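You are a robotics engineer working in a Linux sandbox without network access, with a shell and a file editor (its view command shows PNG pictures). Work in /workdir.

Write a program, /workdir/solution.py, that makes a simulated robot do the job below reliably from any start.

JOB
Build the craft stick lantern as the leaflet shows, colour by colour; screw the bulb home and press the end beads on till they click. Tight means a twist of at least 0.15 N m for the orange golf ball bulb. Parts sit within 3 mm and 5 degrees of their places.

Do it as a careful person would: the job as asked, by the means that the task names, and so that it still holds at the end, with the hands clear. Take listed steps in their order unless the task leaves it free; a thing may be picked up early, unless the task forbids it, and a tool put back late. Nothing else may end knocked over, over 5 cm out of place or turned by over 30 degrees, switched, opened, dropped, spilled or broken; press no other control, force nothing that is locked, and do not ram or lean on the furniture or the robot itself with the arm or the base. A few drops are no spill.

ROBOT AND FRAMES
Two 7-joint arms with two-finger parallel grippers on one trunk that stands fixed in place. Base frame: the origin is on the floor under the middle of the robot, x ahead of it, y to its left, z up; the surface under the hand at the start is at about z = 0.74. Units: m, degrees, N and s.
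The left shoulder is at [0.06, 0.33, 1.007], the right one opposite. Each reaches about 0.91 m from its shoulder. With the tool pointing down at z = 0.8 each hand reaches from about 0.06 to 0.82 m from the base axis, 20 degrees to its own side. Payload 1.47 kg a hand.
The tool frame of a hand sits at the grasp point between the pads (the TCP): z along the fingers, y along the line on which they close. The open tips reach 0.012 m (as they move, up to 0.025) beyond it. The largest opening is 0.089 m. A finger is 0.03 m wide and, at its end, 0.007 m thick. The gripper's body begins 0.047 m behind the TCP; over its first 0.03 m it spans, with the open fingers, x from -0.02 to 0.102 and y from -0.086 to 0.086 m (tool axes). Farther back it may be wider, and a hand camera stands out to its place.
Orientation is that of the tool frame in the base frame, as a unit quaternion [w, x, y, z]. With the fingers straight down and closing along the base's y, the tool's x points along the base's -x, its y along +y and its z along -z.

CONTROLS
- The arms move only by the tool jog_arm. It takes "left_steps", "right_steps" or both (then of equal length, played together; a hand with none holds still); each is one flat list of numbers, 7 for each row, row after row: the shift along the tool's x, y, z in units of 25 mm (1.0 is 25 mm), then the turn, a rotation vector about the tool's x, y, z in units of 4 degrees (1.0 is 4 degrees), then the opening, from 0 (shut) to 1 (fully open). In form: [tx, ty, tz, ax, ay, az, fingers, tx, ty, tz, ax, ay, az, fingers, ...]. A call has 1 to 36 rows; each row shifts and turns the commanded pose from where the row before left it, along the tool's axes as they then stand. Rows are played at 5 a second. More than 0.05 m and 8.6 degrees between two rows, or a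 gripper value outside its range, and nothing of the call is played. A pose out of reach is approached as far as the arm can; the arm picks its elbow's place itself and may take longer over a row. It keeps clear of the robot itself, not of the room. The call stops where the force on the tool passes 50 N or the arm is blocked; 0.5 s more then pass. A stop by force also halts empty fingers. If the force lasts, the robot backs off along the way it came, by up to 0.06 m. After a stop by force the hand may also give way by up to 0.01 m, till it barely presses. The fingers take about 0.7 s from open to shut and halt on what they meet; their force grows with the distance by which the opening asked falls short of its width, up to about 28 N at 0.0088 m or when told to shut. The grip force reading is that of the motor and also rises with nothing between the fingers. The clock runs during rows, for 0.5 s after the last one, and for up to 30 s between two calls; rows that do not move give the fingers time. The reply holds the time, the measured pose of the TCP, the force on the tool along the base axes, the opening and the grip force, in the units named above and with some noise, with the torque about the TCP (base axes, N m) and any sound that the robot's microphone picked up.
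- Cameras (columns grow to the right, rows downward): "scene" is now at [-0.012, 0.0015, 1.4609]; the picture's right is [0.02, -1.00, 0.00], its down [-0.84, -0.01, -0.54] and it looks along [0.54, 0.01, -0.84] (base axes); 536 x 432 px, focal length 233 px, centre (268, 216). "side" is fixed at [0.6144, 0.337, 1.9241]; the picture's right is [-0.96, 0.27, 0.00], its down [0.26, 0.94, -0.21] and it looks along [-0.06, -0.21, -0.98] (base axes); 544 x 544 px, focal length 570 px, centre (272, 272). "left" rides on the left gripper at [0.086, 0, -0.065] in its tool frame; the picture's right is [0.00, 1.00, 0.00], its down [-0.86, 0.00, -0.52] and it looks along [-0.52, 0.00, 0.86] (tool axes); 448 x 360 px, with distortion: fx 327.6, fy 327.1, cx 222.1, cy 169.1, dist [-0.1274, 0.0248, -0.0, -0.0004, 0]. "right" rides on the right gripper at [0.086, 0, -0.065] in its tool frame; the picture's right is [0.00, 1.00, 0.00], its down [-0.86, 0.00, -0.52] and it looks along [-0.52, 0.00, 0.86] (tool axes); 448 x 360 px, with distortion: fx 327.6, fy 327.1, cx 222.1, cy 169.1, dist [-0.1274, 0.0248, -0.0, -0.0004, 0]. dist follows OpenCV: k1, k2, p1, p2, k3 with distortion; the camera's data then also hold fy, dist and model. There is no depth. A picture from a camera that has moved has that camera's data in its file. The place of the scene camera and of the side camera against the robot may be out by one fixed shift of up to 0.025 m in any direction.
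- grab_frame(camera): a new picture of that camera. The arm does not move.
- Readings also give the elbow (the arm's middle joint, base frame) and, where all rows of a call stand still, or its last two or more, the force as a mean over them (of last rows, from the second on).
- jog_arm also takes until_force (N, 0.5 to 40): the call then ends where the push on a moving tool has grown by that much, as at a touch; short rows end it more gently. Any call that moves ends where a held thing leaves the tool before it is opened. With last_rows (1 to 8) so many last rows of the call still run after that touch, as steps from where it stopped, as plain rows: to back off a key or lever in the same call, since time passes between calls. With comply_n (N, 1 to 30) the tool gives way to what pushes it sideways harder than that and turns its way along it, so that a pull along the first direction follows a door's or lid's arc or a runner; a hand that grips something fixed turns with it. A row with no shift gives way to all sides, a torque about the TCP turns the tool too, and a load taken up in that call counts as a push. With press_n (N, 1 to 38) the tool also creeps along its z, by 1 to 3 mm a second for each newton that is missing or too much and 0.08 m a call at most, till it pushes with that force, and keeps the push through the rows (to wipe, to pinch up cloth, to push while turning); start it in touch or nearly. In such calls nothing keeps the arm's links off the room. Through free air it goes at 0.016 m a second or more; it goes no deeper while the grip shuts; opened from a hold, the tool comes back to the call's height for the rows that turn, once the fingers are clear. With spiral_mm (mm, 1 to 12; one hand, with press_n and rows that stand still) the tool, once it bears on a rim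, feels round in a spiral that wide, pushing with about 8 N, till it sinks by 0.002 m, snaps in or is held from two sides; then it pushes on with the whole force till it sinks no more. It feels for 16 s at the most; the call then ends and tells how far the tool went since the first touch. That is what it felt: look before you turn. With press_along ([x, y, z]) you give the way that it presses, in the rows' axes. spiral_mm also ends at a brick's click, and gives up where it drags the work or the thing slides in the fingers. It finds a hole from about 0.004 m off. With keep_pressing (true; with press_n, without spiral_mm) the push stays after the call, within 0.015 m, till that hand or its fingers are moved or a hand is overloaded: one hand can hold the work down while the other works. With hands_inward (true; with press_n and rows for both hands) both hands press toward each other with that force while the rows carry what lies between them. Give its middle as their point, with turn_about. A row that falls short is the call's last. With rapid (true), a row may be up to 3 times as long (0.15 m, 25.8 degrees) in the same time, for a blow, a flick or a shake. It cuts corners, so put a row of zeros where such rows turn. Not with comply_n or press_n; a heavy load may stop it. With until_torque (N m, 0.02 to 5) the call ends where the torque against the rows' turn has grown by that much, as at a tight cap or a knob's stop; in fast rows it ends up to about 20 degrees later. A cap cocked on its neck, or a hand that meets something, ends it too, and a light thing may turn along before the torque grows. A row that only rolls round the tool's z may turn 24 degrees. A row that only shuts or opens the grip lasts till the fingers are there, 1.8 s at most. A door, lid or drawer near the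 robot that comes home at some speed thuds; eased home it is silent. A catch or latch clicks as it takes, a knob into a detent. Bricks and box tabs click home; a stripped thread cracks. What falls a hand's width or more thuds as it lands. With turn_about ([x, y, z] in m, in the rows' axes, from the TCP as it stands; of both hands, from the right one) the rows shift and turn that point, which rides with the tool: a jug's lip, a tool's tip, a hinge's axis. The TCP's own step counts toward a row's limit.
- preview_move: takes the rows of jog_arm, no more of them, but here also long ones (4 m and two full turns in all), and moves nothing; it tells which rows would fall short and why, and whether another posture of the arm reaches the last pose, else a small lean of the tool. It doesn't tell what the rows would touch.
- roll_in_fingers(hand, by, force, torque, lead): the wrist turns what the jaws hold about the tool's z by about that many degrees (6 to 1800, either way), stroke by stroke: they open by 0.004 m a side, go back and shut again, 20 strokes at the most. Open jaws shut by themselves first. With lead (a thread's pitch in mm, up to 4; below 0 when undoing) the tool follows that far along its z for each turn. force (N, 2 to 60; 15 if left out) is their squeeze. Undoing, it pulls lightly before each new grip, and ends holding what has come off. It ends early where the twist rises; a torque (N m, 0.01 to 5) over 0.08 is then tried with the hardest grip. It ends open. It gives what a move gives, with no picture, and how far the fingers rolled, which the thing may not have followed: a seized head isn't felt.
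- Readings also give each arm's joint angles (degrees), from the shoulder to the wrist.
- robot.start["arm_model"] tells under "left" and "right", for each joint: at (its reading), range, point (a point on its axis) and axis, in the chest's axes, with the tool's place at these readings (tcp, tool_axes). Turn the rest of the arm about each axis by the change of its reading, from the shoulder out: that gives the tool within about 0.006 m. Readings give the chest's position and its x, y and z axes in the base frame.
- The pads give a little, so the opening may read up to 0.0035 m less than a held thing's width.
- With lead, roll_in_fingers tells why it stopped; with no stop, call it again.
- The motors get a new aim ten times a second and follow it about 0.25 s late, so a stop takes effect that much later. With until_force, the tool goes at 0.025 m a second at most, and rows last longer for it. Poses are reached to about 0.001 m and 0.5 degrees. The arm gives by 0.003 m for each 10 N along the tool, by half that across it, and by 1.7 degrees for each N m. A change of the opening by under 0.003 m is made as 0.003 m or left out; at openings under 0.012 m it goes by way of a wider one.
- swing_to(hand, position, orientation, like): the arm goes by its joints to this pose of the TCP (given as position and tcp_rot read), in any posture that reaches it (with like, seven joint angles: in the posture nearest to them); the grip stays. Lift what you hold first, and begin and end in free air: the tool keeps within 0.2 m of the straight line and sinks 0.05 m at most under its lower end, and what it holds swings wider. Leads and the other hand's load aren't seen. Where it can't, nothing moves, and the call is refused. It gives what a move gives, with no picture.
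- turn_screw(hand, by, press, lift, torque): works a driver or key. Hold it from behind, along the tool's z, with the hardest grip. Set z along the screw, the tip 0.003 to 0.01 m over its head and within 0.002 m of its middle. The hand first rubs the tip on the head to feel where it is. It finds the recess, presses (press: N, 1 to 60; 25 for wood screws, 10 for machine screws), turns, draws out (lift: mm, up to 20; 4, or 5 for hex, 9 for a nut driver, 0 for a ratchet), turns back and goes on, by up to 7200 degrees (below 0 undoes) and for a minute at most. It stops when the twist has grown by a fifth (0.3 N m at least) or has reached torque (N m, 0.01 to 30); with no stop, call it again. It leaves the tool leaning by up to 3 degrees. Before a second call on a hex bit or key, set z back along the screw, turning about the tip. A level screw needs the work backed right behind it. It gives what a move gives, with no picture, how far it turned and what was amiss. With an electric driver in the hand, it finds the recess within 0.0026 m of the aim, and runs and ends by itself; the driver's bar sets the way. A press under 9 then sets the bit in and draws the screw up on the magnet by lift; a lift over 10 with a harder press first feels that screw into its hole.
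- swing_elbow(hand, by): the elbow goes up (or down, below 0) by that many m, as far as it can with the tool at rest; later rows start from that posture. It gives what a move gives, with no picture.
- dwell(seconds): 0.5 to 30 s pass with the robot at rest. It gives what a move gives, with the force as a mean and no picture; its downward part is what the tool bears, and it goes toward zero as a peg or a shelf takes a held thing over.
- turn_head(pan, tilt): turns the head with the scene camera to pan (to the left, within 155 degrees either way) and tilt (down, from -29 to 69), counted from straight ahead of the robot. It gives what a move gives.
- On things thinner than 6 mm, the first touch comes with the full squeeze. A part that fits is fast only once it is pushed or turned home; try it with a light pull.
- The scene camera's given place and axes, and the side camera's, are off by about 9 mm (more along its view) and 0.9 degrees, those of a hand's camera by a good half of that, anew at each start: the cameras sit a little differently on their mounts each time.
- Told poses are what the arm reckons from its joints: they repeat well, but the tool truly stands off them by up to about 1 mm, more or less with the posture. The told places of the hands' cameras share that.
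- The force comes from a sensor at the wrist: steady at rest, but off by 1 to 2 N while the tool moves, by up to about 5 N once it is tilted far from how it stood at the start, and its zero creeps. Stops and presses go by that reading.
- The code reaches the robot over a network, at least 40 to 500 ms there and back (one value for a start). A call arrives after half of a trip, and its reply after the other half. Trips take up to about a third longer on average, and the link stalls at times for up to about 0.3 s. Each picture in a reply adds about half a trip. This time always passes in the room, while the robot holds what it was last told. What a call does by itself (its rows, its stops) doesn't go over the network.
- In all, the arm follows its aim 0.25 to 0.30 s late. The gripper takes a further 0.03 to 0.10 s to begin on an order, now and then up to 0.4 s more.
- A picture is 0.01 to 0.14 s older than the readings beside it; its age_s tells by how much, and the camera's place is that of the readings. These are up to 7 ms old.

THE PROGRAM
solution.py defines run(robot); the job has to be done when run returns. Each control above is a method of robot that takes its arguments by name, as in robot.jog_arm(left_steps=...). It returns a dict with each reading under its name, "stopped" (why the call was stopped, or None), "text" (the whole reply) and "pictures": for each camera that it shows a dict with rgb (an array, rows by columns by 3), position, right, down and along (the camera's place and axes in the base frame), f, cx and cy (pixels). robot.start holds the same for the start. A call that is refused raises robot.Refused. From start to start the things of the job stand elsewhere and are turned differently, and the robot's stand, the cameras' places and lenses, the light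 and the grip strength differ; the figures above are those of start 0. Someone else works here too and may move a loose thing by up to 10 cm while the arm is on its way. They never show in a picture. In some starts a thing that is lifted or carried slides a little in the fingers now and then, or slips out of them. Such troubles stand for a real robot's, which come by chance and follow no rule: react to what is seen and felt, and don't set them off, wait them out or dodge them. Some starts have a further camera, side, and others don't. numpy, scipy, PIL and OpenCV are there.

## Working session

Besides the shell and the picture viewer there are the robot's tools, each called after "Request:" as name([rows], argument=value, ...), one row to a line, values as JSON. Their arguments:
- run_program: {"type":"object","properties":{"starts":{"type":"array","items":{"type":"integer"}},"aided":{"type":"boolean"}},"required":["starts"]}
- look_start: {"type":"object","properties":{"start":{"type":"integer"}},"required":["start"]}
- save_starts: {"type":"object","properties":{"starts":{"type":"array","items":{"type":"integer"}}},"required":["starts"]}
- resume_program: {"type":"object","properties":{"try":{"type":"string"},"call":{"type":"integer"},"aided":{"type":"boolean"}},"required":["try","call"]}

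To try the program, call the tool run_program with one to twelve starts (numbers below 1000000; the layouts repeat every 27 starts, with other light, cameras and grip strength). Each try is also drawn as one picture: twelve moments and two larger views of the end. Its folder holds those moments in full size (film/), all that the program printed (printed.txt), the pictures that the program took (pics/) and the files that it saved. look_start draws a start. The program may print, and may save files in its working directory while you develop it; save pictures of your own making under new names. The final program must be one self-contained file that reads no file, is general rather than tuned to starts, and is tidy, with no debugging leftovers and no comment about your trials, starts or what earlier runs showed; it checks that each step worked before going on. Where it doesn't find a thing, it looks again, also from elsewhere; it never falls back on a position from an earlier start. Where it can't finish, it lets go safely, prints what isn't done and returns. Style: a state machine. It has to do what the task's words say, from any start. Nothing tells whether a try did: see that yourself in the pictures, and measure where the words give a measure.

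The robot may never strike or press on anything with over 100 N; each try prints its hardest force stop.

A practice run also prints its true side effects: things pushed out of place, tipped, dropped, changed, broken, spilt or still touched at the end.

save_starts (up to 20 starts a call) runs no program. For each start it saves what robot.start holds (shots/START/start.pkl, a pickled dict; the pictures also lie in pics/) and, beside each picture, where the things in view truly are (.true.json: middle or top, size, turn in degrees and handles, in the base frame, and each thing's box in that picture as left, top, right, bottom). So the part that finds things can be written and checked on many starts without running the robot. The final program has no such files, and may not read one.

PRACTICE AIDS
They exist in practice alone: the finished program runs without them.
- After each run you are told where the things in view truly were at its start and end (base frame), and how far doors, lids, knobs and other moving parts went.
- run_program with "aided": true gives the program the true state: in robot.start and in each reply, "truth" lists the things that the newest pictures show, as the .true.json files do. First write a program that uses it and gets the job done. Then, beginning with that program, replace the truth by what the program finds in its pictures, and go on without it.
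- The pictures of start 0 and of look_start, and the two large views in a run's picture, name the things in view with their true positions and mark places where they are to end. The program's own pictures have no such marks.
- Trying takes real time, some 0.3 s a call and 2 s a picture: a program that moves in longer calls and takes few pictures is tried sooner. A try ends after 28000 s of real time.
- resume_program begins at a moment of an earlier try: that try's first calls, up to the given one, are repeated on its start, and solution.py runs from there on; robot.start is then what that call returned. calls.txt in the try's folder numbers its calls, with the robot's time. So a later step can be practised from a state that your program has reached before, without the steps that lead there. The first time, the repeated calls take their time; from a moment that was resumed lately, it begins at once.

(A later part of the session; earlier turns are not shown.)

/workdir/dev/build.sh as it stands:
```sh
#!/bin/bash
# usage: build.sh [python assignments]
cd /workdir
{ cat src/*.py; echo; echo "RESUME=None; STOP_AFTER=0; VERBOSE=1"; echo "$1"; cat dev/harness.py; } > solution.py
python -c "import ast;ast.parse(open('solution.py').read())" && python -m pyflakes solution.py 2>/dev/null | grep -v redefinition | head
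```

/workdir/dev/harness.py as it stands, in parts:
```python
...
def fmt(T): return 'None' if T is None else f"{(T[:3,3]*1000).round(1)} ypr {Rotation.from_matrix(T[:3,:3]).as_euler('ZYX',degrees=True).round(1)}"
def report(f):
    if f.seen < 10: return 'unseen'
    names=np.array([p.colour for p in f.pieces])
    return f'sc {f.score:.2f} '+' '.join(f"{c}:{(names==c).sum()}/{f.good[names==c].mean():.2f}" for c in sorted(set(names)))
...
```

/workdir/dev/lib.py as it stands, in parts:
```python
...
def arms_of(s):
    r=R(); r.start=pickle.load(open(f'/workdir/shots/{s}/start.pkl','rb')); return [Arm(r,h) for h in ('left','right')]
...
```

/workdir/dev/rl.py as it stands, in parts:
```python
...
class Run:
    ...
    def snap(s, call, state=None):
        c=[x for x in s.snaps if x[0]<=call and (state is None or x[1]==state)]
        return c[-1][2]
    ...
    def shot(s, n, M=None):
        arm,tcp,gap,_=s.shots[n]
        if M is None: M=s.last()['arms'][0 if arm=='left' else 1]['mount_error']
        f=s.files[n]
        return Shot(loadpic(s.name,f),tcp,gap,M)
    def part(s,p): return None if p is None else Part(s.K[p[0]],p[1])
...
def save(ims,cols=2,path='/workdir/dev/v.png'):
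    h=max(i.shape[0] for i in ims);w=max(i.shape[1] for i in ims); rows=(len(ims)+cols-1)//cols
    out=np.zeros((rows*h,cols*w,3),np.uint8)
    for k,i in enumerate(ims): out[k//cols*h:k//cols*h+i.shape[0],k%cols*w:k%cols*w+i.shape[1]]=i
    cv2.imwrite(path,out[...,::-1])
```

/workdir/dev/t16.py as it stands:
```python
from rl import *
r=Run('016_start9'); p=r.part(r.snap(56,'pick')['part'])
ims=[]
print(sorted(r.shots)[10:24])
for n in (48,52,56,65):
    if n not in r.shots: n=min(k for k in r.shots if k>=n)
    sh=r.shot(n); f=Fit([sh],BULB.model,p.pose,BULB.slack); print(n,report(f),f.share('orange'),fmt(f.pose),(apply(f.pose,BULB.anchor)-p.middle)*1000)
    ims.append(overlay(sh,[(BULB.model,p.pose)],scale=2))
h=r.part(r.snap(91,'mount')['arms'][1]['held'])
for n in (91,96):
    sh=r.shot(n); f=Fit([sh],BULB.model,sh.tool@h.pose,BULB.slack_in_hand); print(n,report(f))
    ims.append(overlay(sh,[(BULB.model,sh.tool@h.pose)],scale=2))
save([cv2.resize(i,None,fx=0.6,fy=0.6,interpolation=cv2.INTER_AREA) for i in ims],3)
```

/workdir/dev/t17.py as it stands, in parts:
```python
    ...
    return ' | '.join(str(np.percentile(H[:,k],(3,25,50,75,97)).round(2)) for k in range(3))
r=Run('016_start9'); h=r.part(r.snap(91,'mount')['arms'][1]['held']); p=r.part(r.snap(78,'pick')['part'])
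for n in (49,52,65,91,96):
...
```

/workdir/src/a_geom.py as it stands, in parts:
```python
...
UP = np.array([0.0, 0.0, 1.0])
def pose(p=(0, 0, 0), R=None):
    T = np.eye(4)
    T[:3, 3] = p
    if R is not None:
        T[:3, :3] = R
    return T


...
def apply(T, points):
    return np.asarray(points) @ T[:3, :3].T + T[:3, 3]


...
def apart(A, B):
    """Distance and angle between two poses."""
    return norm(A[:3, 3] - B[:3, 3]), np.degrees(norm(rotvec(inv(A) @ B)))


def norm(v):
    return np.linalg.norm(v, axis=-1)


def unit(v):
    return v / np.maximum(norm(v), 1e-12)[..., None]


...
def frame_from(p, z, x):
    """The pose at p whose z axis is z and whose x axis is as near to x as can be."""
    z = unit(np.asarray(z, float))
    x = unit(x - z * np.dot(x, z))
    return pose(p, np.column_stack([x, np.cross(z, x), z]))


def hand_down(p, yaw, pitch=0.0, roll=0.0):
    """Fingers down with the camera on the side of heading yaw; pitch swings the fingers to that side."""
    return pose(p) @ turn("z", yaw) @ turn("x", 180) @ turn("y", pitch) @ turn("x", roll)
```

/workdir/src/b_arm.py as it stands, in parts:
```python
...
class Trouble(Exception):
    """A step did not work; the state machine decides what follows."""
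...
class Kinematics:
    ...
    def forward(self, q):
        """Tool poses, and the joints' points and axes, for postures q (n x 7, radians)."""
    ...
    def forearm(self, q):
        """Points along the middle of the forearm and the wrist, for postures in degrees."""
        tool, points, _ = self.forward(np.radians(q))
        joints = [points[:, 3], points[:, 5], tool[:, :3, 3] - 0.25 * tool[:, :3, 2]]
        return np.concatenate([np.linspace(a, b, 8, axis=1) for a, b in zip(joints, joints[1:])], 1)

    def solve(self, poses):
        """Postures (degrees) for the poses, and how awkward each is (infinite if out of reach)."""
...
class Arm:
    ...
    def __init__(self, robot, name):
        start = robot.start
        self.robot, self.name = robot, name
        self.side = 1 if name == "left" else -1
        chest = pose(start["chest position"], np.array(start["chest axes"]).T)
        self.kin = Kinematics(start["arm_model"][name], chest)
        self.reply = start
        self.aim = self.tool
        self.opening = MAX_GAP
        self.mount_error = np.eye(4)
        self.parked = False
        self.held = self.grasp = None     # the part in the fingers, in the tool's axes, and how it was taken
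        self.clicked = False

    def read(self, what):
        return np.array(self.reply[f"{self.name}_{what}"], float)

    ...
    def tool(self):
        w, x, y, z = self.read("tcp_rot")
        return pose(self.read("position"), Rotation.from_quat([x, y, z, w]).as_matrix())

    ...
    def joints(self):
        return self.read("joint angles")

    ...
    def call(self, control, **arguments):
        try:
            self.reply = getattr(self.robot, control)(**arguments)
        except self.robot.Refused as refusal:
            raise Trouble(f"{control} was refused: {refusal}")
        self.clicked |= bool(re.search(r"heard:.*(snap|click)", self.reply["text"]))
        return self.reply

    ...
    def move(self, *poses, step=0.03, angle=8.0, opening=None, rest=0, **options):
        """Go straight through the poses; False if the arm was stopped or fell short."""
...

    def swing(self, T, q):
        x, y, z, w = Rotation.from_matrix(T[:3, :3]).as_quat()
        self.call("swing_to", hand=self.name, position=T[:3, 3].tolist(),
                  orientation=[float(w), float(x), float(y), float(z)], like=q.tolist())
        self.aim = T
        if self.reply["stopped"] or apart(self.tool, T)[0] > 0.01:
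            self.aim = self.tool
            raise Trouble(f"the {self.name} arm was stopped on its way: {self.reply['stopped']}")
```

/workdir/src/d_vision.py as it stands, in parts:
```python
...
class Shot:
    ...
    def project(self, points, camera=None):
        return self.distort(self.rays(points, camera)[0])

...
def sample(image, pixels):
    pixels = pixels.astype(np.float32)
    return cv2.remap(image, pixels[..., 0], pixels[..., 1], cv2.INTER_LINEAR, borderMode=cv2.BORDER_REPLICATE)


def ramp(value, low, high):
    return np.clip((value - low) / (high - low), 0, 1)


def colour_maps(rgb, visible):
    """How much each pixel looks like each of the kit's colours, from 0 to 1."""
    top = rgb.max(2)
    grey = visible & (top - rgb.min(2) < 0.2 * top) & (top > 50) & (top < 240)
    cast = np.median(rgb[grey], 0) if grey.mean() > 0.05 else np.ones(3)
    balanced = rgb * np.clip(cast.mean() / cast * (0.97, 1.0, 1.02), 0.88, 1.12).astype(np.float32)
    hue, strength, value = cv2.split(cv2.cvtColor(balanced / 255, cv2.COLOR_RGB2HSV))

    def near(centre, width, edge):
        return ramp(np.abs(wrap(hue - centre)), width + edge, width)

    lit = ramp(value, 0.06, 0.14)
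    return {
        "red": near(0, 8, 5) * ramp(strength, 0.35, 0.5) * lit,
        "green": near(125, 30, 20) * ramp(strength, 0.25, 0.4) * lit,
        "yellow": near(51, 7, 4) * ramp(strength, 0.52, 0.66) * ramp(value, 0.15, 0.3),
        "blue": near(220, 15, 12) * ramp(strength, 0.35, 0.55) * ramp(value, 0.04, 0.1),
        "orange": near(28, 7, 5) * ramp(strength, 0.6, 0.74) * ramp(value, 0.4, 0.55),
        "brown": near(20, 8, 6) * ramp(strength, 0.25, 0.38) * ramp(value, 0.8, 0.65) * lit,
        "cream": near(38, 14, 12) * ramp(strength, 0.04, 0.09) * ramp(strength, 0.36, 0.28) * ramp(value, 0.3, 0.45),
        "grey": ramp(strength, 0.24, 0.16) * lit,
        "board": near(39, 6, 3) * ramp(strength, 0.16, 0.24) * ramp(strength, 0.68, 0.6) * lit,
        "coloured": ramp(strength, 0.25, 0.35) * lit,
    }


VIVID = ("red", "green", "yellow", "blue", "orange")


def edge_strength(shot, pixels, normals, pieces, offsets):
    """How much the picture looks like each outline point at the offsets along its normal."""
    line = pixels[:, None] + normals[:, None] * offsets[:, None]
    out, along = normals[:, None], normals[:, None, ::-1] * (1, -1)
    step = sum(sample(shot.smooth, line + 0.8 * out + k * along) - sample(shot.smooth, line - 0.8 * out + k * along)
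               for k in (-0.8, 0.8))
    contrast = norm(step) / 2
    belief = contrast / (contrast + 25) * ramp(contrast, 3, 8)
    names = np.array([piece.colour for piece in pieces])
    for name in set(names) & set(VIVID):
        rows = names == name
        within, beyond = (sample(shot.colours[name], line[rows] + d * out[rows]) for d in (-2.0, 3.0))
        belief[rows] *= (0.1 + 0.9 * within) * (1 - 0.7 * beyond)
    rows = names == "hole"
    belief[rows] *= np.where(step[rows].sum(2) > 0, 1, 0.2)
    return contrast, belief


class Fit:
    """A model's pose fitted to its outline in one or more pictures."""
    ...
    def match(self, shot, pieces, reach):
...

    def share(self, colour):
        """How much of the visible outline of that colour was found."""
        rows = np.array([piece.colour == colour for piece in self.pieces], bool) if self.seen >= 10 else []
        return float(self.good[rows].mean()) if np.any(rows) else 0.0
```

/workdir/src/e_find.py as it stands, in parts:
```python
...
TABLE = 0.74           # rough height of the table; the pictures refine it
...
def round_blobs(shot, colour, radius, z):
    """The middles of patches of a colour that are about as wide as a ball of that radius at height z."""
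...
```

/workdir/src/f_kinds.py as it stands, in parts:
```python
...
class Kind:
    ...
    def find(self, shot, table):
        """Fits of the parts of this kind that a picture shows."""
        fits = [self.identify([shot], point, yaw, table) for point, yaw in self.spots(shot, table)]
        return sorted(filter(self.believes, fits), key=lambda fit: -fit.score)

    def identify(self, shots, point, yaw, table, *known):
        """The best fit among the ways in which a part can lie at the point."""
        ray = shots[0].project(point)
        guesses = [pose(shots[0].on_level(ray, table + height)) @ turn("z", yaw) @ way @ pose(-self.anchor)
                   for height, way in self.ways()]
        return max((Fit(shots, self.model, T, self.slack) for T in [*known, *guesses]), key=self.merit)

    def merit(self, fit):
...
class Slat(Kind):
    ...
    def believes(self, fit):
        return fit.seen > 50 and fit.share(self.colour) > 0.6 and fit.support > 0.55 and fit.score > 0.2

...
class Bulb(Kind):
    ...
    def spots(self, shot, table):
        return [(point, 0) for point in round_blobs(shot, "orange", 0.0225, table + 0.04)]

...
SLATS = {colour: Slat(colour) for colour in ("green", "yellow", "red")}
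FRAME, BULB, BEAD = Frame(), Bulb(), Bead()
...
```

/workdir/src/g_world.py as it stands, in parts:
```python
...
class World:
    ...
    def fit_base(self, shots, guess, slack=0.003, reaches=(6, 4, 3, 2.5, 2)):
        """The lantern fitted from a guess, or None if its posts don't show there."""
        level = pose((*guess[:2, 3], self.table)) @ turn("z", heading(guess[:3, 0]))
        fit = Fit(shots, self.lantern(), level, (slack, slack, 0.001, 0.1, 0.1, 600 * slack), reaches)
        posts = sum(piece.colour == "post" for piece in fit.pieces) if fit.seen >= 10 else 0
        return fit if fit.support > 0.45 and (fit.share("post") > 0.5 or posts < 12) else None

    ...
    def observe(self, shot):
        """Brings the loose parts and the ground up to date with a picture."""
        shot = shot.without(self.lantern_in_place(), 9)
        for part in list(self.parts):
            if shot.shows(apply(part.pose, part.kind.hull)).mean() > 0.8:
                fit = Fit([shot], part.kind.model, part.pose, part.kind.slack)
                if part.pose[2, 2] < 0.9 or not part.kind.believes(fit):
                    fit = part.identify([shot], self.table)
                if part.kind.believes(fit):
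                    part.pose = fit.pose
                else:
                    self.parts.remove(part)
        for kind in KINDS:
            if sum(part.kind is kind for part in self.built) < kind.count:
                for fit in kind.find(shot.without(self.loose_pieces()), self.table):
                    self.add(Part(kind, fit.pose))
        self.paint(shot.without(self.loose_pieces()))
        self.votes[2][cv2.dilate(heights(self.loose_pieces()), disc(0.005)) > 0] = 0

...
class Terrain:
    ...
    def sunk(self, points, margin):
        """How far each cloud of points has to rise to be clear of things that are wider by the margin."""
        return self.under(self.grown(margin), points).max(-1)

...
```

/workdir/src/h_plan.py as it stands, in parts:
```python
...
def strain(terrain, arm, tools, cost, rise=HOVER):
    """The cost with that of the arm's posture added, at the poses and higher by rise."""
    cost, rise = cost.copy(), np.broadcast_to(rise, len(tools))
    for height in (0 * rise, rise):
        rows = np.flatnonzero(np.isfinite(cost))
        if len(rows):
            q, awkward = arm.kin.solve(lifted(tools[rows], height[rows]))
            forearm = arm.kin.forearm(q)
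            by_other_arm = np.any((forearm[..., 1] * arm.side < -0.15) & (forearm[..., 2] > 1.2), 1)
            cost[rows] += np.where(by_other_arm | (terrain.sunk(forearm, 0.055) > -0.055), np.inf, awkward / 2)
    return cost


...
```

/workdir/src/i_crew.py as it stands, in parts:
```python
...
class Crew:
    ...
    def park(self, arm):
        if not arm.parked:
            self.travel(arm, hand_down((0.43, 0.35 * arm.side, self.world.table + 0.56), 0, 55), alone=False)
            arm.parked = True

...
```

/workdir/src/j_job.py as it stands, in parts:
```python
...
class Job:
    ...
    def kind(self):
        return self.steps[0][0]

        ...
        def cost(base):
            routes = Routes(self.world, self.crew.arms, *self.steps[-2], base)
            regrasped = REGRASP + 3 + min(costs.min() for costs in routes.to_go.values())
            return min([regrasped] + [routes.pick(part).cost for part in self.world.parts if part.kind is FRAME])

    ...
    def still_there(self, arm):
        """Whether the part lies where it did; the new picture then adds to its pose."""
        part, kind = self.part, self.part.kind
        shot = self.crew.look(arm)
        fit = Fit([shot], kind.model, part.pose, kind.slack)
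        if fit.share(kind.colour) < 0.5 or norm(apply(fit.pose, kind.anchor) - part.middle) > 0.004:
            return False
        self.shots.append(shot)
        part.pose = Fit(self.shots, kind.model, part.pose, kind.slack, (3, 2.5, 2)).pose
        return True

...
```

View /workdir/dev/v.png

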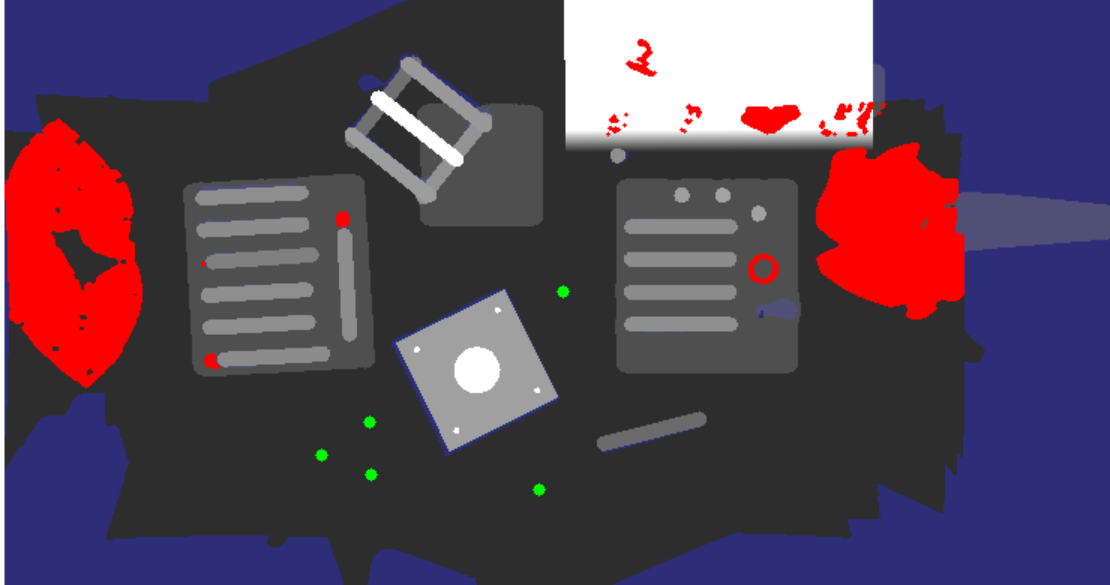

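```bash
cd /workdir/dev && head -3 ../runs/016_start9/trace.txt | cut -c1-200; cat > t18.py <<'EOF'
from rl import *
for s in range(27):
    L,Rr=arms_of(s); out=[]
    for arm in (L,Rr):
        goal=hand_down((0.43, 0.35 * arm.side, 1.3), 0, 55); q=arm.kin.solve([goal])[0][0]
        P=arm.kin.forward(np.radians(np.linspace(arm.joints,q,30)))[0][:,:3,3]
        a,b=P[0],P[-1]; u=unit(b-a); dev=norm(np.cross(P-a,u)).max()
        out.append(f"{arm.tool[:3,3].round(2)} J{arm.joints.round().astype(int)} dev {dev:.2f} sink {min(a[2],b[2])-P[:,2].min():.2f}")
    if s in (0,1,2,3,4,9,14,19): print(s,*out)
r=Run('016_start9')
for n in (36,39,42,45):
    sh=r.shot(n)
    print(n)
    for k in SLATS.values():
        for f in k.find(sh,0.7406): print('   ',k.colour,fmt(f.pose),round(f.score,2),report(f))
EOF
python t18.py
```

```text
== survey bulb call 0 t 0 tries 0
1 swing  t=3.9 l p[0.4301, 0.3504, 1.2997] z[ 0.82  0.   -0.58] F[0.6, 0.3, -0.2] T[0.02, 0.07, -0.01] g 0.0888 J[ -2 -51  -1 129   3  47  -4]
2 swing  t=8.1 r p[0.4298, -0.3499, 1.2997] z[ 0.82 -0.   -0.57] F[0.4, -0.4, -0.1] T[0.03, 0.02, 0.04] g 0.0888 J[ -65  -30   23   95 -133  -70  141]
0 [0.31 0.65 1.04] J[-19 -18 -29 121  -9  75 135] dev 0.06 sink 0.00 [ 0.48 -0.13  1.  ] J[  20   -2    5  115    0   67 -155] dev 0.04 sink 0.00
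1 [0.37 0.14 1.09] J[  61  -25  -23  119   -9   84 -139] dev 0.04 sink 0.00 [ 0.46 -0.66  1.01] J[-37   8  -3 100   0  72 140] dev 0.05 sink 0.00
2 [0.45 0.12 1.03] J[  41   -8  -12  116   -2   72 -150] dev 0.04 sink 0.00 [ 0.33 -0.63  1.1 ] J[-56 -15   7 111   2  84 131] dev 0.05 sink 0.00
3 [0.48 0.22 1.01] J[  33   -8  -17  119   -3   69 -163] dev 0.03 sink 0.00 [ 0.42 -0.2   1.06] J[  80  -32  -47  120  -23   83 -139] dev 0.02 sink 0.00
4 [0.42 0.2  1.09] J[  38  -20  -14  116   -5   83 -155] dev 0.03 sink 0.00 [ 0.38 -0.57  1.08] J[-48 -15   9 114   2  81 140] dev 0.04 sink 0.00
9 [0.41 0.22 1.1 ] J[  53  -25  -27  116  -11   86 -151] dev 0.02 sink 0.00 [ 0.39 -0.56  1.09] J[-48 -16  11 113   3  82 142] dev 0.04 sink 0.00
14 [0.29 0.66 1.04] J[-33 -16 -20 120  -6  75 130] dev 0.06 sink 0.00 [ 0.41 -0.53  1.09] J[-52 -16  18 112   5  83 145] dev 0.03 sink 0.00
19 [0.26 0.55 1.04] J[-40 -37  -6 137  -4  80 136] dev 0.05 sink 0.00 [ 0.47 -0.65  1.01] J[-24   8 -16 101   2  71 140] dev 0.05 sink 0.00
36
    green [648.9 375.9 747.7] ypr [93.16  0.27  0.03] 0.62 green:76/0.97/+0.04 hole:24/1.00/-0.30
    green [605.9 373.4 747.9] ypr [93.22  0.05  0.03] 0.6 green:76/0.97/+0.13 hole:24/1.00/-0.19
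    yellow [779.1 383.1 746.2] ypr [93.44 -0.43  0.67] 0.6 foot:4/1.00/+0.23 hole:24/1.00/-0.45 yellow:76/1.00/-0.17
    yellow [562.5 370.9 746.1] ypr [93.22  0.29 -0.15] 0.57 hole:24/1.00/-0.42 yellow:75/1.00/-0.15
    yellow [677.7 256.6 746.1] ypr [ 3.4  -0.57  0.32] 0.54 hole:24/1.00/-0.40 yellow:75/1.00/-0.03
    red [692.  378.3 747.8] ypr [93.14 -0.16  0.02] 0.57 hole:24/1.00/-0.34 red:76/0.99/+0.12
    red [735.4 380.5 746.8] ypr [93.3  -0.39  0.23] 0.52 hole:24/1.00/-0.33 red:76/0.97/-0.02
39
    green [648.8 375.6 748.7] ypr [93.2  -0.35  0.  ] 0.61 green:105/0.98/+0.15 hole:24/1.00/-0.17
    green [605.8 373.3 748.7] ypr [93.1   0.27  0.01] 0.59 green:109/0.97/+0.12 hole:24/1.00/-0.15
    yellow [778.8 382.8 747.3] ypr [93.41 -0.43  0.87] 0.62 foot:10/0.80/+0.32 hole:24/1.00/-0.36 yellow:96/1.00/-0.04
    yellow [677.2 256.5 747. ] ypr [ 3.92 -1.83  0.92] 0.61 foot:7/0.86/+0.41 hole:20/1.00/-0.23 yellow:93/1.00/-0.10
    yellow [562.6 371.  748. ] ypr [93.15  0.57 -0.25] 0.61 hole:24/1.00/-0.36 yellow:113/1.00/-0.15
    red [735.4 380.3 747.3] ypr [93.13  0.04  1.05] 0.6 foot:6/1.00/+0.17 hole:24/1.00/-0.24 red:99/0.99/-0.21
    red [692.3 377.9 747.3] ypr [93.    0.46  0.67] 0.55 foot:2/1.00/+0.42 hole:24/1.00/-0.31 red:102/0.98/-0.24
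42
    green [648.9 375.3 747.8] ypr [93.26 -0.08  0.02] 0.62 green:98/1.00/+0.11 hole:24/1.00/-0.16
    green [605.7 371.8 746.3] ypr [93.39  0.37 -0.02] 0.53 green:98/0.90/+0.03 hole:24/1.00/-0.18
    yellow [779.1 382.  747.2] ypr [93.08  0.23  0.76] 0.63 foot:13/1.00/+0.49 hole:24/1.00/-0.29 yellow:97/1.00/-0.02
    yellow [562.2 368.7 745.2] ypr [93.5   0.74 -0.52] 0.63 foot:4/0.75/+0.80 hole:24/1.00/-0.37 yellow:98/1.00/-0.04
    yellow [677.6 254.8 746.9] ypr [ 4.3  -1.08  0.49] 0.51 foot:16/0.75/+0.62 hole:24/1.00/-0.51 yellow:93/1.00/-0.10
    red [736.1 378.8 745.9] ypr [93.01  0.62  0.88] 0.62 foot:10/0.80/+0.51 hole:24/1.00/-0.22 red:100/1.00/-0.09
    red [692.9 375.7 745. ] ypr [92.97  0.89  0.18] 0.56 foot:1/1.00/+0.54 hole:24/1.00/-0.25 red:99/0.94/-0.05
45
    green [605.7 373.8 747.5] ypr [93.27 -0.45 -0.03] 0.57 green:104/1.00/+0.02 hole:24/1.00/-0.23
    green [649.  376.8 746.7] ypr [93.28 -0.64  0.12] 0.56 green:104/0.98/-0.05 hole:24/1.00/-0.20
    yellow [677.4 257.4 746.7] ypr [ 3.15 -0.94 -0.33] 0.64 hole:24/1.00/-0.22 yellow:150/1.00/-0.09
    yellow [562.  372.6 745.5] ypr [93.02 -1.2  -0.35] 0.63 foot:1/0.00/+0.00 hole:24/1.00/-0.24 yellow:105/1.00/-0.07
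    yellow [779.  383.8 747.2] ypr [93.26 -0.42  0.36] 0.55 foot:16/0.75/+0.58 hole:24/1.00/-0.21 yellow:104/0.89/+0.03
    red [736.3 382.6 745.1] ypr [93.75 -1.31  1.01] 0.6 foot:11/0.91/+0.59 hole:24/1.00/-0.25 red:106/0.99/-0.08
    red [692.7 380.1 745.3] ypr [93.57 -1.19  0.52] 0.59 foot:5/1.00/+0.55 hole:24/1.00/-0.19 red:104/0.98/-0.06
```

```bash
cd /workdir/dev && cat > t18.py <<'EOF'
from rl import *
for s in (1,9):
    arms=dict(zip('lr',arms_of(s))); prev={k:a.joints for k,a in arms.items()}
    for line in open(f'/workdir/runs/016_start{s}/trace.txt'):
        m=re.match(r'(\d+) (\w+).* ([lr]) p\[.*J\[(.*?)\]',line)
        if not m: continue
        J=np.array(m[4].split(),float); a=arms[m[3]]
        if m[2]=='swing':
            T=a.kin.forward(np.radians(J[None]))[0]; q=a.kin.solve(T)[0][0]
            if np.abs(q-J).max()>8: print(s,m[1],'from',prev[m[3]].round(),'got',J,'like',q.round())
        prev[m[3]]=J
print(arms['l'].kin.range, arms['l'].kin.points)
EOF
python t18.py; grep -c swing ../runs/016_start*/trace.txt
```

```text
1 1 from [  61.  -25.  -23.  119.   -9.   84. -139.] got [ -81.  -34.   27.   96. -123.  -77.  133.] like [ -3. -51.  -2. 129.   3.  48.  -5.]
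1 15 from [ -2.  11.  -2. 108.   0.  62.  86.] got [ -7.   5.  10. 113.  12.  51. -49.] like [  2.   5.   1. 113.  13.  51. -50.]
1 18 from [ -7.   5.  10. 113.  12.  51. -49.] got [-39. -18.  49. 140.  11. -17.   5.] like [-41. -19.  49. 140.   3. -17.  13.]
9 2 from [-48. -16.  11. 113.   3.  82. 142.] got [ -65.  -30.   23.   95. -133.  -70.  141.] like [ -2. -51.  -2. 129.   3.  47.  -4.]
[[-175.  175.]
 [-116.  118.]
 [-175.  175.]
 [  -3.  181.]
 [-175.  175.]
 [ -95.  178.]
 [-175.  175.]] [[ 0.0597  0.3301  1.007 ]
 [ 0.0597  0.3301  1.007 ]
 [-0.0159  0.4295  1.2721]
 [ 0.0287  0.4102  1.292 ]
 [ 0.34    0.2574  1.3478]
 [ 0.34    0.2574  1.3478]
 [ 0.4069  0.221   1.251 ]]
../runs/016_start1/trace.txt:72
../runs/016_start9/trace.txt:55
```

```bash
cd /workdir && python - <<'EOF'
def sub(f,a,b,n=1):
    s=open(f).read(); assert s.count(a)>=1,(f,a); open(f,'w').write(s.replace(a,b) if n==0 else s.replace(a,b,n))
sub('src/d_vision.py','''        "orange": near(28, 7, 5) * ramp(strength, 0.6, 0.74) * ramp(value, 0.4, 0.55),
''','''        "orange": near(29, 7, 5) * ramp(strength, 0.55, 0.7) * lit,
        "bright orange": near(28, 7, 5) * ramp(strength, 0.6, 0.74) * ramp(value, 0.38, 0.52),
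''')
sub('src/d_vision.py','''    def share(self, colour):
        """How much of the visible outline of that colour was found."""
        rows = np.array([piece.colour == colour for piece in self.pieces], bool) if self.seen >= 10 else []
        return float(self.good[rows].mean()) if np.any(rows) else 0.0''','''    def share(self, colour, unseen=0.0):
        """How much of the visible outline of that colour was found."""
        rows = [piece.colour == colour for piece in self.pieces] if self.seen >= 10 else []
        return float(self.good[rows].mean()) if sum(rows) > 5 else unseen''')
sub('src/f_kinds.py','round_blobs(shot, "orange"','round_blobs(shot, "bright orange"')
sub('src/g_world.py','round_blobs(shot, "orange"','round_blobs(shot, "bright orange"')
sub('src/g_world.py','''        posts = sum(piece.colour == "post" for piece in fit.pieces) if fit.seen >= 10 else 0
        return fit if fit.support > 0.45 and (fit.share("post") > 0.5 or posts < 12) else None''','''        return fit if fit.support > 0.45 and fit.share("post", 1) > 0.5 else None''')
sub('src/f_kinds.py','''        return fit.seen > 50 and fit.share(self.colour) > 0.6 and fit.support > 0.55 and fit.score > 0.2''',
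'''        return (fit.seen > 50 and fit.share(self.colour) > 0.6 and fit.share("hole", 1) > 0.4
                and fit.support > 0.55 and fit.score > 0.2)''')
sub('src/f_kinds.py','''        return max((Fit(shots, self.model, T, self.slack) for T in [*known, *guesses]), key=self.merit)
''','''        return max((self.fit(shots, T) for T in [*known, *guesses]), key=self.merit)

    def fit(self, shots, T):
        """The fit of a part that lies about as T says; a round one that is nearly on end stands plumb."""
        if self.round and abs(T[2, 2]) > 0.96:
            plumb = frame_from(apply(T, self.anchor), UP * T[2, 2], T[:3, 0]) @ pose(-self.anchor)
            return Fit(shots, self.model, plumb, (*self.slack[:3], 0.3, 0.3, 1))
        return Fit(shots, self.model, T, self.slack)
''')
sub('src/g_world.py','fit = Fit([shot], part.kind.model, part.pose, part.kind.slack)','fit = part.kind.fit([shot], part.pose)')
sub('src/j_job.py','fit = Fit([shot], kind.model, part.pose, kind.slack)','fit = kind.fit([shot], part.pose)')
sub('src/j_job.py','part.pose = Fit(self.shots, kind.model, part.pose, kind.slack, (3, 2.5, 2)).pose','part.pose = kind.fit(self.shots, part.pose).pose')
sub('src/h_plan.py','''            by_other_arm = np.any((forearm[..., 1] * arm.side < -0.15) & (forearm[..., 2] > 1.2), 1)
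            cost[rows] += np.where(by_other_arm | (terrain.sunk(forearm, 0.055) > -0.055), np.inf, awkward / 2)
    return cost
''','''            clear = (terrain.sunk(forearm, 0.055) < -0.055) & clear_of_other(arm, forearm)
            cost[rows] += np.where(clear, awkward / 2, np.inf)
    for T in arm.barred:
        cost[(norm(tools[:, :3, 3] - T[:3, 3]) < 0.12) & (np.sum(tools[:, :3, :3] * T[:3, :3], (1, 2)) > 2.9)] += 8
    return cost


def parking(side):
    return hand_down((0.43, 0.35 * side, TABLE + 0.56), 0, 55)


def clear_of_other(arm, forearm):
    """Whether the forearm keeps away from the other hand where that is parked."""
    hand = apply(parking(-arm.side), np.linspace(0, -0.25, 4)[:, None] * UP)
    return norm(forearm[:, :, None] - hand).min((1, 2)) > 0.21
''')
sub('src/i_crew.py','hand_down((0.43, 0.35 * arm.side, self.world.table + 0.56), 0, 55)','parking(arm.side)')
sub('src/b_arm.py','''        self.clicked = False

''','''        self.clicked = False
        self.barred = []                  # poses that the arm did not get to

''')
s=open('src/b_arm.py').read()
i=s.index('    def swing(self, T, q):')
s=s[:i]+'''    def swing(self, goal, posture):
        """Goes by the joints, in legs so short that the arm keeps its sort of posture."""
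        legs = int(np.abs(posture - self.joints).max() / 100) + 1
        postures = np.linspace(self.joints, posture, 1 + 8 * legs)
        tools = [*self.kin.forward(np.radians(postures[:-1]))[0], goal]
        for k in range(8, len(tools), 8):
            x, y, z, w = Rotation.from_matrix(tools[k][:3, :3]).as_quat().tolist()
            try:
                self.call("swing_to", hand=self.name, position=tools[k][:3, 3].tolist(), orientation=[w, x, y, z],
                          like=postures[k].tolist())
            except Trouble:
                self.move(*tools[k - 7:k + 1])
            self.aim = tools[k]
            if self.reply["stopped"] or apart(self.tool, self.aim)[0] > 0.01:
                self.aim = self.tool
                self.barred.append(goal)
                raise Trouble(f"the {self.name} arm did not get through: {self.reply['stopped'] or 'out of reach'}")
'''
open('src/b_arm.py','w').write(s)
EOF
cat > dev/ed.py <<'EOF'
def sub(f,a,b,n=1):
    f='/workdir/src/'+f if '/' not in f else f
    s=open(f).read(); assert s.count(a)>=1,(f,a); open(f,'w').write(s.replace(a,b) if n==0 else s.replace(a,b,n))
def between(f,a,b,new):
    f='/workdir/src/'+f if '/' not in f else f
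    s=open(f).read(); i=s.index(a); j=s.index(b,i) if b else len(s); open(f,'w').write(s[:i]+new+s[j:])
EOF
cd dev && python t16.py && sed -i 's/016_start9/016_start1/' t18.py && cat > t19.py <<'EOF'
from rl import *
r=Run('016_start1'); p=r.part(r.snap(55,'pick')['part'])
for n in (48,55,59,63):
    sh=r.shot(n); f=BULB.fit([sh],p.pose); print(n,report(f),fmt(f.pose))
EOF
python t19.py; ./build.sh "STOP_AFTER=3"
```

```text
[36, 39, 42, 45, 49, 52, 56, 61, 65, 69, 72, 75, 78, 83]
49 metal:29/0.97/+0.02 orange:73/0.99/-0.04 0.9863013698630136 [ 625.8 -283.8  751.6] ypr [-97.05  72.88 -13.04] [ 2.7601  0.3954 -5.1929]
52 black:22/0.45/+0.11 metal:37/0.62/-0.19 orange:59/0.97/-0.07 0.9661016949152542 [ 622.8 -286.9  753.5] ypr [-98.2   74.56 -13.06] [-1.3463 -3.2361 -4.7027]
56 metal:20/0.50/-0.12 orange:67/0.76/-0.15 0.7611940298507462 [ 623.7 -280.4  751.9] ypr [-96.27  71.99  -8.65] [-2.6664  3.7934 -3.8981]
65 metal:46/0.80/-0.00 orange:140/0.76/-0.03 0.7571428571428571 [ 622.7 -284.2  754.4] ypr [-96.35  71.37 -12.82] [ 0.1148  0.4071 -1.1247]
91 metal:48/0.98/+0.26 orange:93/0.67/+0.03
96 metal:48/0.98/+0.15 orange:93/0.37/+0.00
48 orange:72/0.96/+0.03 [ 636.2 -327.   747.8] ypr [ 0.9 -0.   0. ]
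55 metal:22/0.45/-0.02 orange:73/0.77/+0.07 [ 636.6 -326.7  749.3] ypr [ 0.89  0.01 -0.  ]
59 metal:30/0.27/+0.60 orange:110/0.69/-0.07 [ 636.9 -325.2  747.4] ypr [ 0.9  -0.02 -0.02]
63 metal:47/0.57/+0.26 orange:124/0.73/-0.07 [ 636.7 -326.8  750.3] ypr [ 0.84 -0.01  0.06]
```

```bash
cd /workdir/dev && cat >> rl.py <<'EOF'
def fitview(sh,pieces,f,scale=3,crop=True):
    im=cv2.resize(sh.rgb.astype(np.uint8),None,fx=scale,fy=scale,interpolation=cv2.INTER_CUBIC)
    m=cv2.resize(sh.hidden.astype(np.uint8),None,fx=scale,fy=scale,interpolation=0); im[(m-cv2.erode(m,np.ones((3,3))))>0]=(255,0,255)
    _,P,n,t,b,o=f.match(sh,pieces,2)
    if not len(P): return im
    uv=sh.project(apply(f.pose,P)); miss=np.sum((uv-t)*n,1)
    for u,mi,be in zip(uv,miss,b):
        c=(0,255,255) if abs(mi)<1.2 and be>0.12 else (255,0,0) if be>0.12 else (255,255,0)
        cv2.circle(im,tuple(np.round(((u+0.5)*scale-0.5)*16).astype(int)),16,c,-1,cv2.LINE_AA,4)
    if crop:
        lo=np.maximum((uv.min(0)-20)*scale,0).astype(int); hi=((uv.max(0)+20)*scale).astype(int); im=im[lo[1]:hi[1],lo[0]:hi[0]]
    return im
EOF
cat > t19.py <<'EOF'
from rl import *
r=Run('016_start9');h=r.part(r.snap(91,'mount')['arms'][1]['held']); ims=[]
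for n in (91,96):
    sh=r.shot(n); f=Fit([sh],BULB.model,sh.tool@h.pose,BULB.slack_in_hand); print(n,report(f))
    ims.append(fitview(sh,BULB.model,f)); 
r=Run('016_start1'); p=r.part(r.snap(55,'pick')['part'])
for n in (63,):
    sh=r.shot(n); f=BULB.fit([sh],p.pose);ims.append(fitview(sh,BULB.model,f))
save(ims,3)
EOF
python t19.py
```

```text
91 metal:48/0.98/+0.26 orange:93/0.67/+0.03
96 metal:48/0.98/+0.15 orange:93/0.37/+0.00
```

View /workdir/dev/v.png

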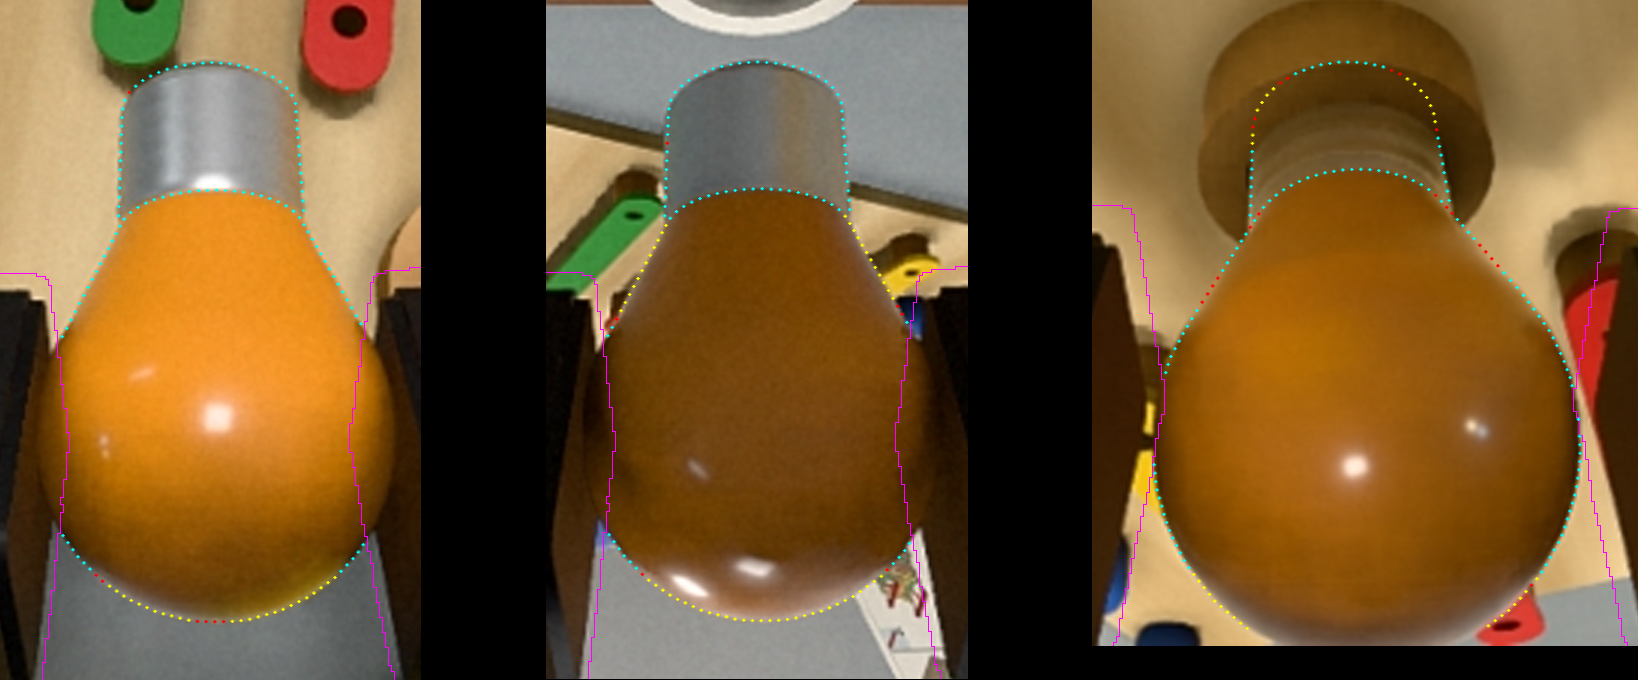

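```bash
cd /workdir/dev && python - <<'EOF'
from ed import *
sub('d_vision.py','''VIVID = ("red", "green", "yellow", "blue", "orange")
''','''# how many pixels within its outline a colour may first show; glossy rims mirror their surroundings
VIVID = {"red": (2,), "green": (2,), "yellow": (2,), "blue": (2, 4), "orange": (2, 5, 9)}
''')
sub('d_vision.py','''        within, beyond = (sample(shot.colours[name], line[rows] + d * out[rows]) for d in (-2.0, 3.0))
        belief[rows] *= (0.1 + 0.9 * within) * (1 - 0.7 * beyond)
''','''        beyond, *within = (sample(shot.colours[name], line[rows] - d * out[rows]) for d in (-3, *VIVID[name]))
        belief[rows] *= (0.1 + 0.9 * np.max(within, 0)) * (1 - 0.7 * beyond)
''')
EOF
python t19.py; ./build.sh "STOP_AFTER=3"
```

```text
91 metal:47/0.98/+0.36 orange:95/0.93/+0.02
96 metal:48/0.94/+0.18 orange:93/0.72/-0.00
```

Request:
run_program(starts=[1,9])

```text
start 1: the program ran to its end; ended at 510 s after 313 calls; force stops 0; side effects: none; picture: runs/017_start1/film.png
truly, at the start (base frame, m): lantern base middle [0.499, 0.003, 0.813], turned 136.0 degrees; green slat middle [0.592, 0.35, 0.756], turned -84.0 degrees; green slat middle [0.482, -0.245, 0.752], turned 130.0 degrees; yellow slat middle [0.506, 0.34, 0.756], turned -84.0 degrees; yellow slat middle [0.744, 0.287, 0.756], turned -83.0 degrees; red slat middle [0.642, -0.217, 0.756], turned -87.0 degrees; red slat middle [0.635, 0.355, 0.756], turned -84.0 degrees; green slat middle [0.555, -0.222, 0.756], turned -87.0 degrees; green slat middle [0.549, 0.345, 0.756], turned -84.0 degrees; yellow slat middle [0.627, 0.233, 0.756], turned 6.0 degrees; yellow slat middle [0.685, -0.215, 0.756], turned -87.0 degrees; red slat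 middle [0.678, 0.36, 0.756], turned -84.0 degrees; red slat middle [0.599, -0.219, 0.756], turned -87.0 degrees; handle frame middle [0.772, 0.049, 0.773], turned -96.0 degrees; orange golf ball bulb middle [0.636, -0.327, 0.785], turned 93.0 degrees; blue end bead middle [0.734, -0.15, 0.757], turned 87.0 degrees
truly, at the end (base frame, m): lantern base middle [0.499, 0.003, 0.813], turned 136.0 degrees; green slat middle [0.592, 0.35, 0.756], turned -84.0 degrees; green slat middle [0.456, 0.044, 0.776], turned 47.0 degrees; yellow slat middle [0.506, 0.34, 0.756], turned -84.0 degrees; yellow slat middle [0.744, 0.287, 0.756], turned -83.0 degrees; red slat middle [0.642, -0.217, 0.756], turned -87.0 degrees; red slat middle [0.635, 0.355, 0.756], turned -84.0 degrees; green slat middle [0.542, -0.039, 0.776], turned 46.0 degrees; green slat middle [0.549, 0.345, 0.756], turned -84.0 degrees; yellow slat middle [0.627, 0.233, 0.756], turned 6.0 degrees; yellow slat middle [0.685, -0.215, 0.756], turned -87.0 degrees; red slat middle [0.678, 0.36, 0.756], turned -84.0 degrees; red slat middle [0.599, -0.219, 0.756], turned -87.0 degrees; handle frame middle [0.772, 0.049, 0.773], turned -96.0 degrees; orange golf ball bulb middle [0.499, 0.003, 0.833], turned 83.0 degrees; blue end bead middle [0.733, -0.15, 0.757], turned 87.0 degrees
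mount: the bulb did not go on
mount: the bulb did not go on
mount: the bulb did not go on
mount: the bulb did not go on
mount: the bulb did not go on
mount: the bulb did not go on
mount: the bulb did not go on
mount: the bulb did not go on
mount: the bulb did not go on
mount: the green slat did not go on
calls 313 time 509.2 built 3

start 9: the program ran to its end; ended at 407 s after 287 calls; force stops 0; side effects: none; picture: runs/017_start9/film.png
truly, at the start (base frame, m): lantern base middle [0.546, 0.082, 0.813], turned 26.0 degrees; green slat middle [0.648, 0.374, 0.756], turned -87.0 degrees; green slat middle [0.463, -0.152, 0.748], turned -75.0 degrees; yellow slat middle [0.562, 0.37, 0.756], turned -87.0 degrees; yellow slat middle [0.777, 0.381, 0.756], turned -87.0 degrees; red slat middle [0.692, -0.19, 0.756], turned -90.0 degrees; red slat middle [0.691, 0.377, 0.756], turned -87.0 degrees; green slat middle [0.605, -0.19, 0.756], turned -90.0 degrees; green slat middle [0.605, 0.372, 0.756], turned -87.0 degrees; yellow slat middle [0.676, 0.256, 0.756], turned 3.0 degrees; yellow slat middle [0.735, -0.19, 0.756], turned -90.0 degrees; red slat middle [0.734, 0.379, 0.756], turned -87.0 degrees; red slat middle [0.648, -0.19, 0.756], turned -90.0 degrees; handle frame middle [0.866, 0.161, 0.769], turned 142.0 degrees; orange golf ball bulb middle [0.626, -0.319, 0.767], turned 18.0 degrees; blue end bead middle [0.834, -0.108, 0.749], turned -13.0 degrees
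truly, at the end (base frame, m): lantern base middle [0.546, 0.082, 0.813], turned 26.0 degrees; green slat middle [0.648, 0.374, 0.756], turned -87.0 degrees; green slat middle [0.463, -0.152, 0.748], turned -75.0 degrees; yellow slat middle [0.562, 0.37, 0.756], turned -87.0 degrees; yellow slat middle [0.777, 0.381, 0.756], turned -87.0 degrees; red slat middle [0.692, -0.19, 0.756], turned -90.0 degrees; red slat middle [0.691, 0.377, 0.756], turned -87.0 degrees; green slat middle [0.605, -0.19, 0.756], turned -90.0 degrees; green slat middle [0.605, 0.372, 0.756], turned -87.0 degrees; yellow slat middle [0.676, 0.256, 0.756], turned 3.0 degrees; yellow slat middle [0.735, -0.19, 0.756], turned -90.0 degrees; red slat middle [0.734, 0.379, 0.756], turned -87.0 degrees; red slat middle [0.648, -0.19, 0.756], turned -90.0 degrees; handle frame middle [0.866, 0.161, 0.769], turned 142.0 degrees; orange golf ball bulb middle [0.405, 0.222, 0.759], turned -18.0 degrees; blue end bead middle [0.834, -0.108, 0.749], turned -13.0 degrees
pick: the bulb is not where it was
mount: the bulb did not go on
mount: the bulb did not go on
mount: the bulb did not go on
mount: the bulb did not go on
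mount: the bulb did not go on
mount: the bulb did not go on
mount: the bulb did not go on
mount: the bulb did not go on
mount: the bulb did not go on
mount: the bulb did not go on
mount: the bulb did not go on
mount: the bulb did not go on
mount: the bulb did not go on
mount: the bulb did not go on
Not done: 1 x bulb.
Not done: 2 x green slat.
Not done: 2 x yellow slat.
Not done: 2 x red slat.
Not done: 2 x green slat.
Not done: 2 x yellow slat.
Not done: 2 x red slat.
Not done: 1 x handle frame.
Not done: 4 x bead.
[286] lay_aside bulb
calls 287 time 406.9 built 0
```

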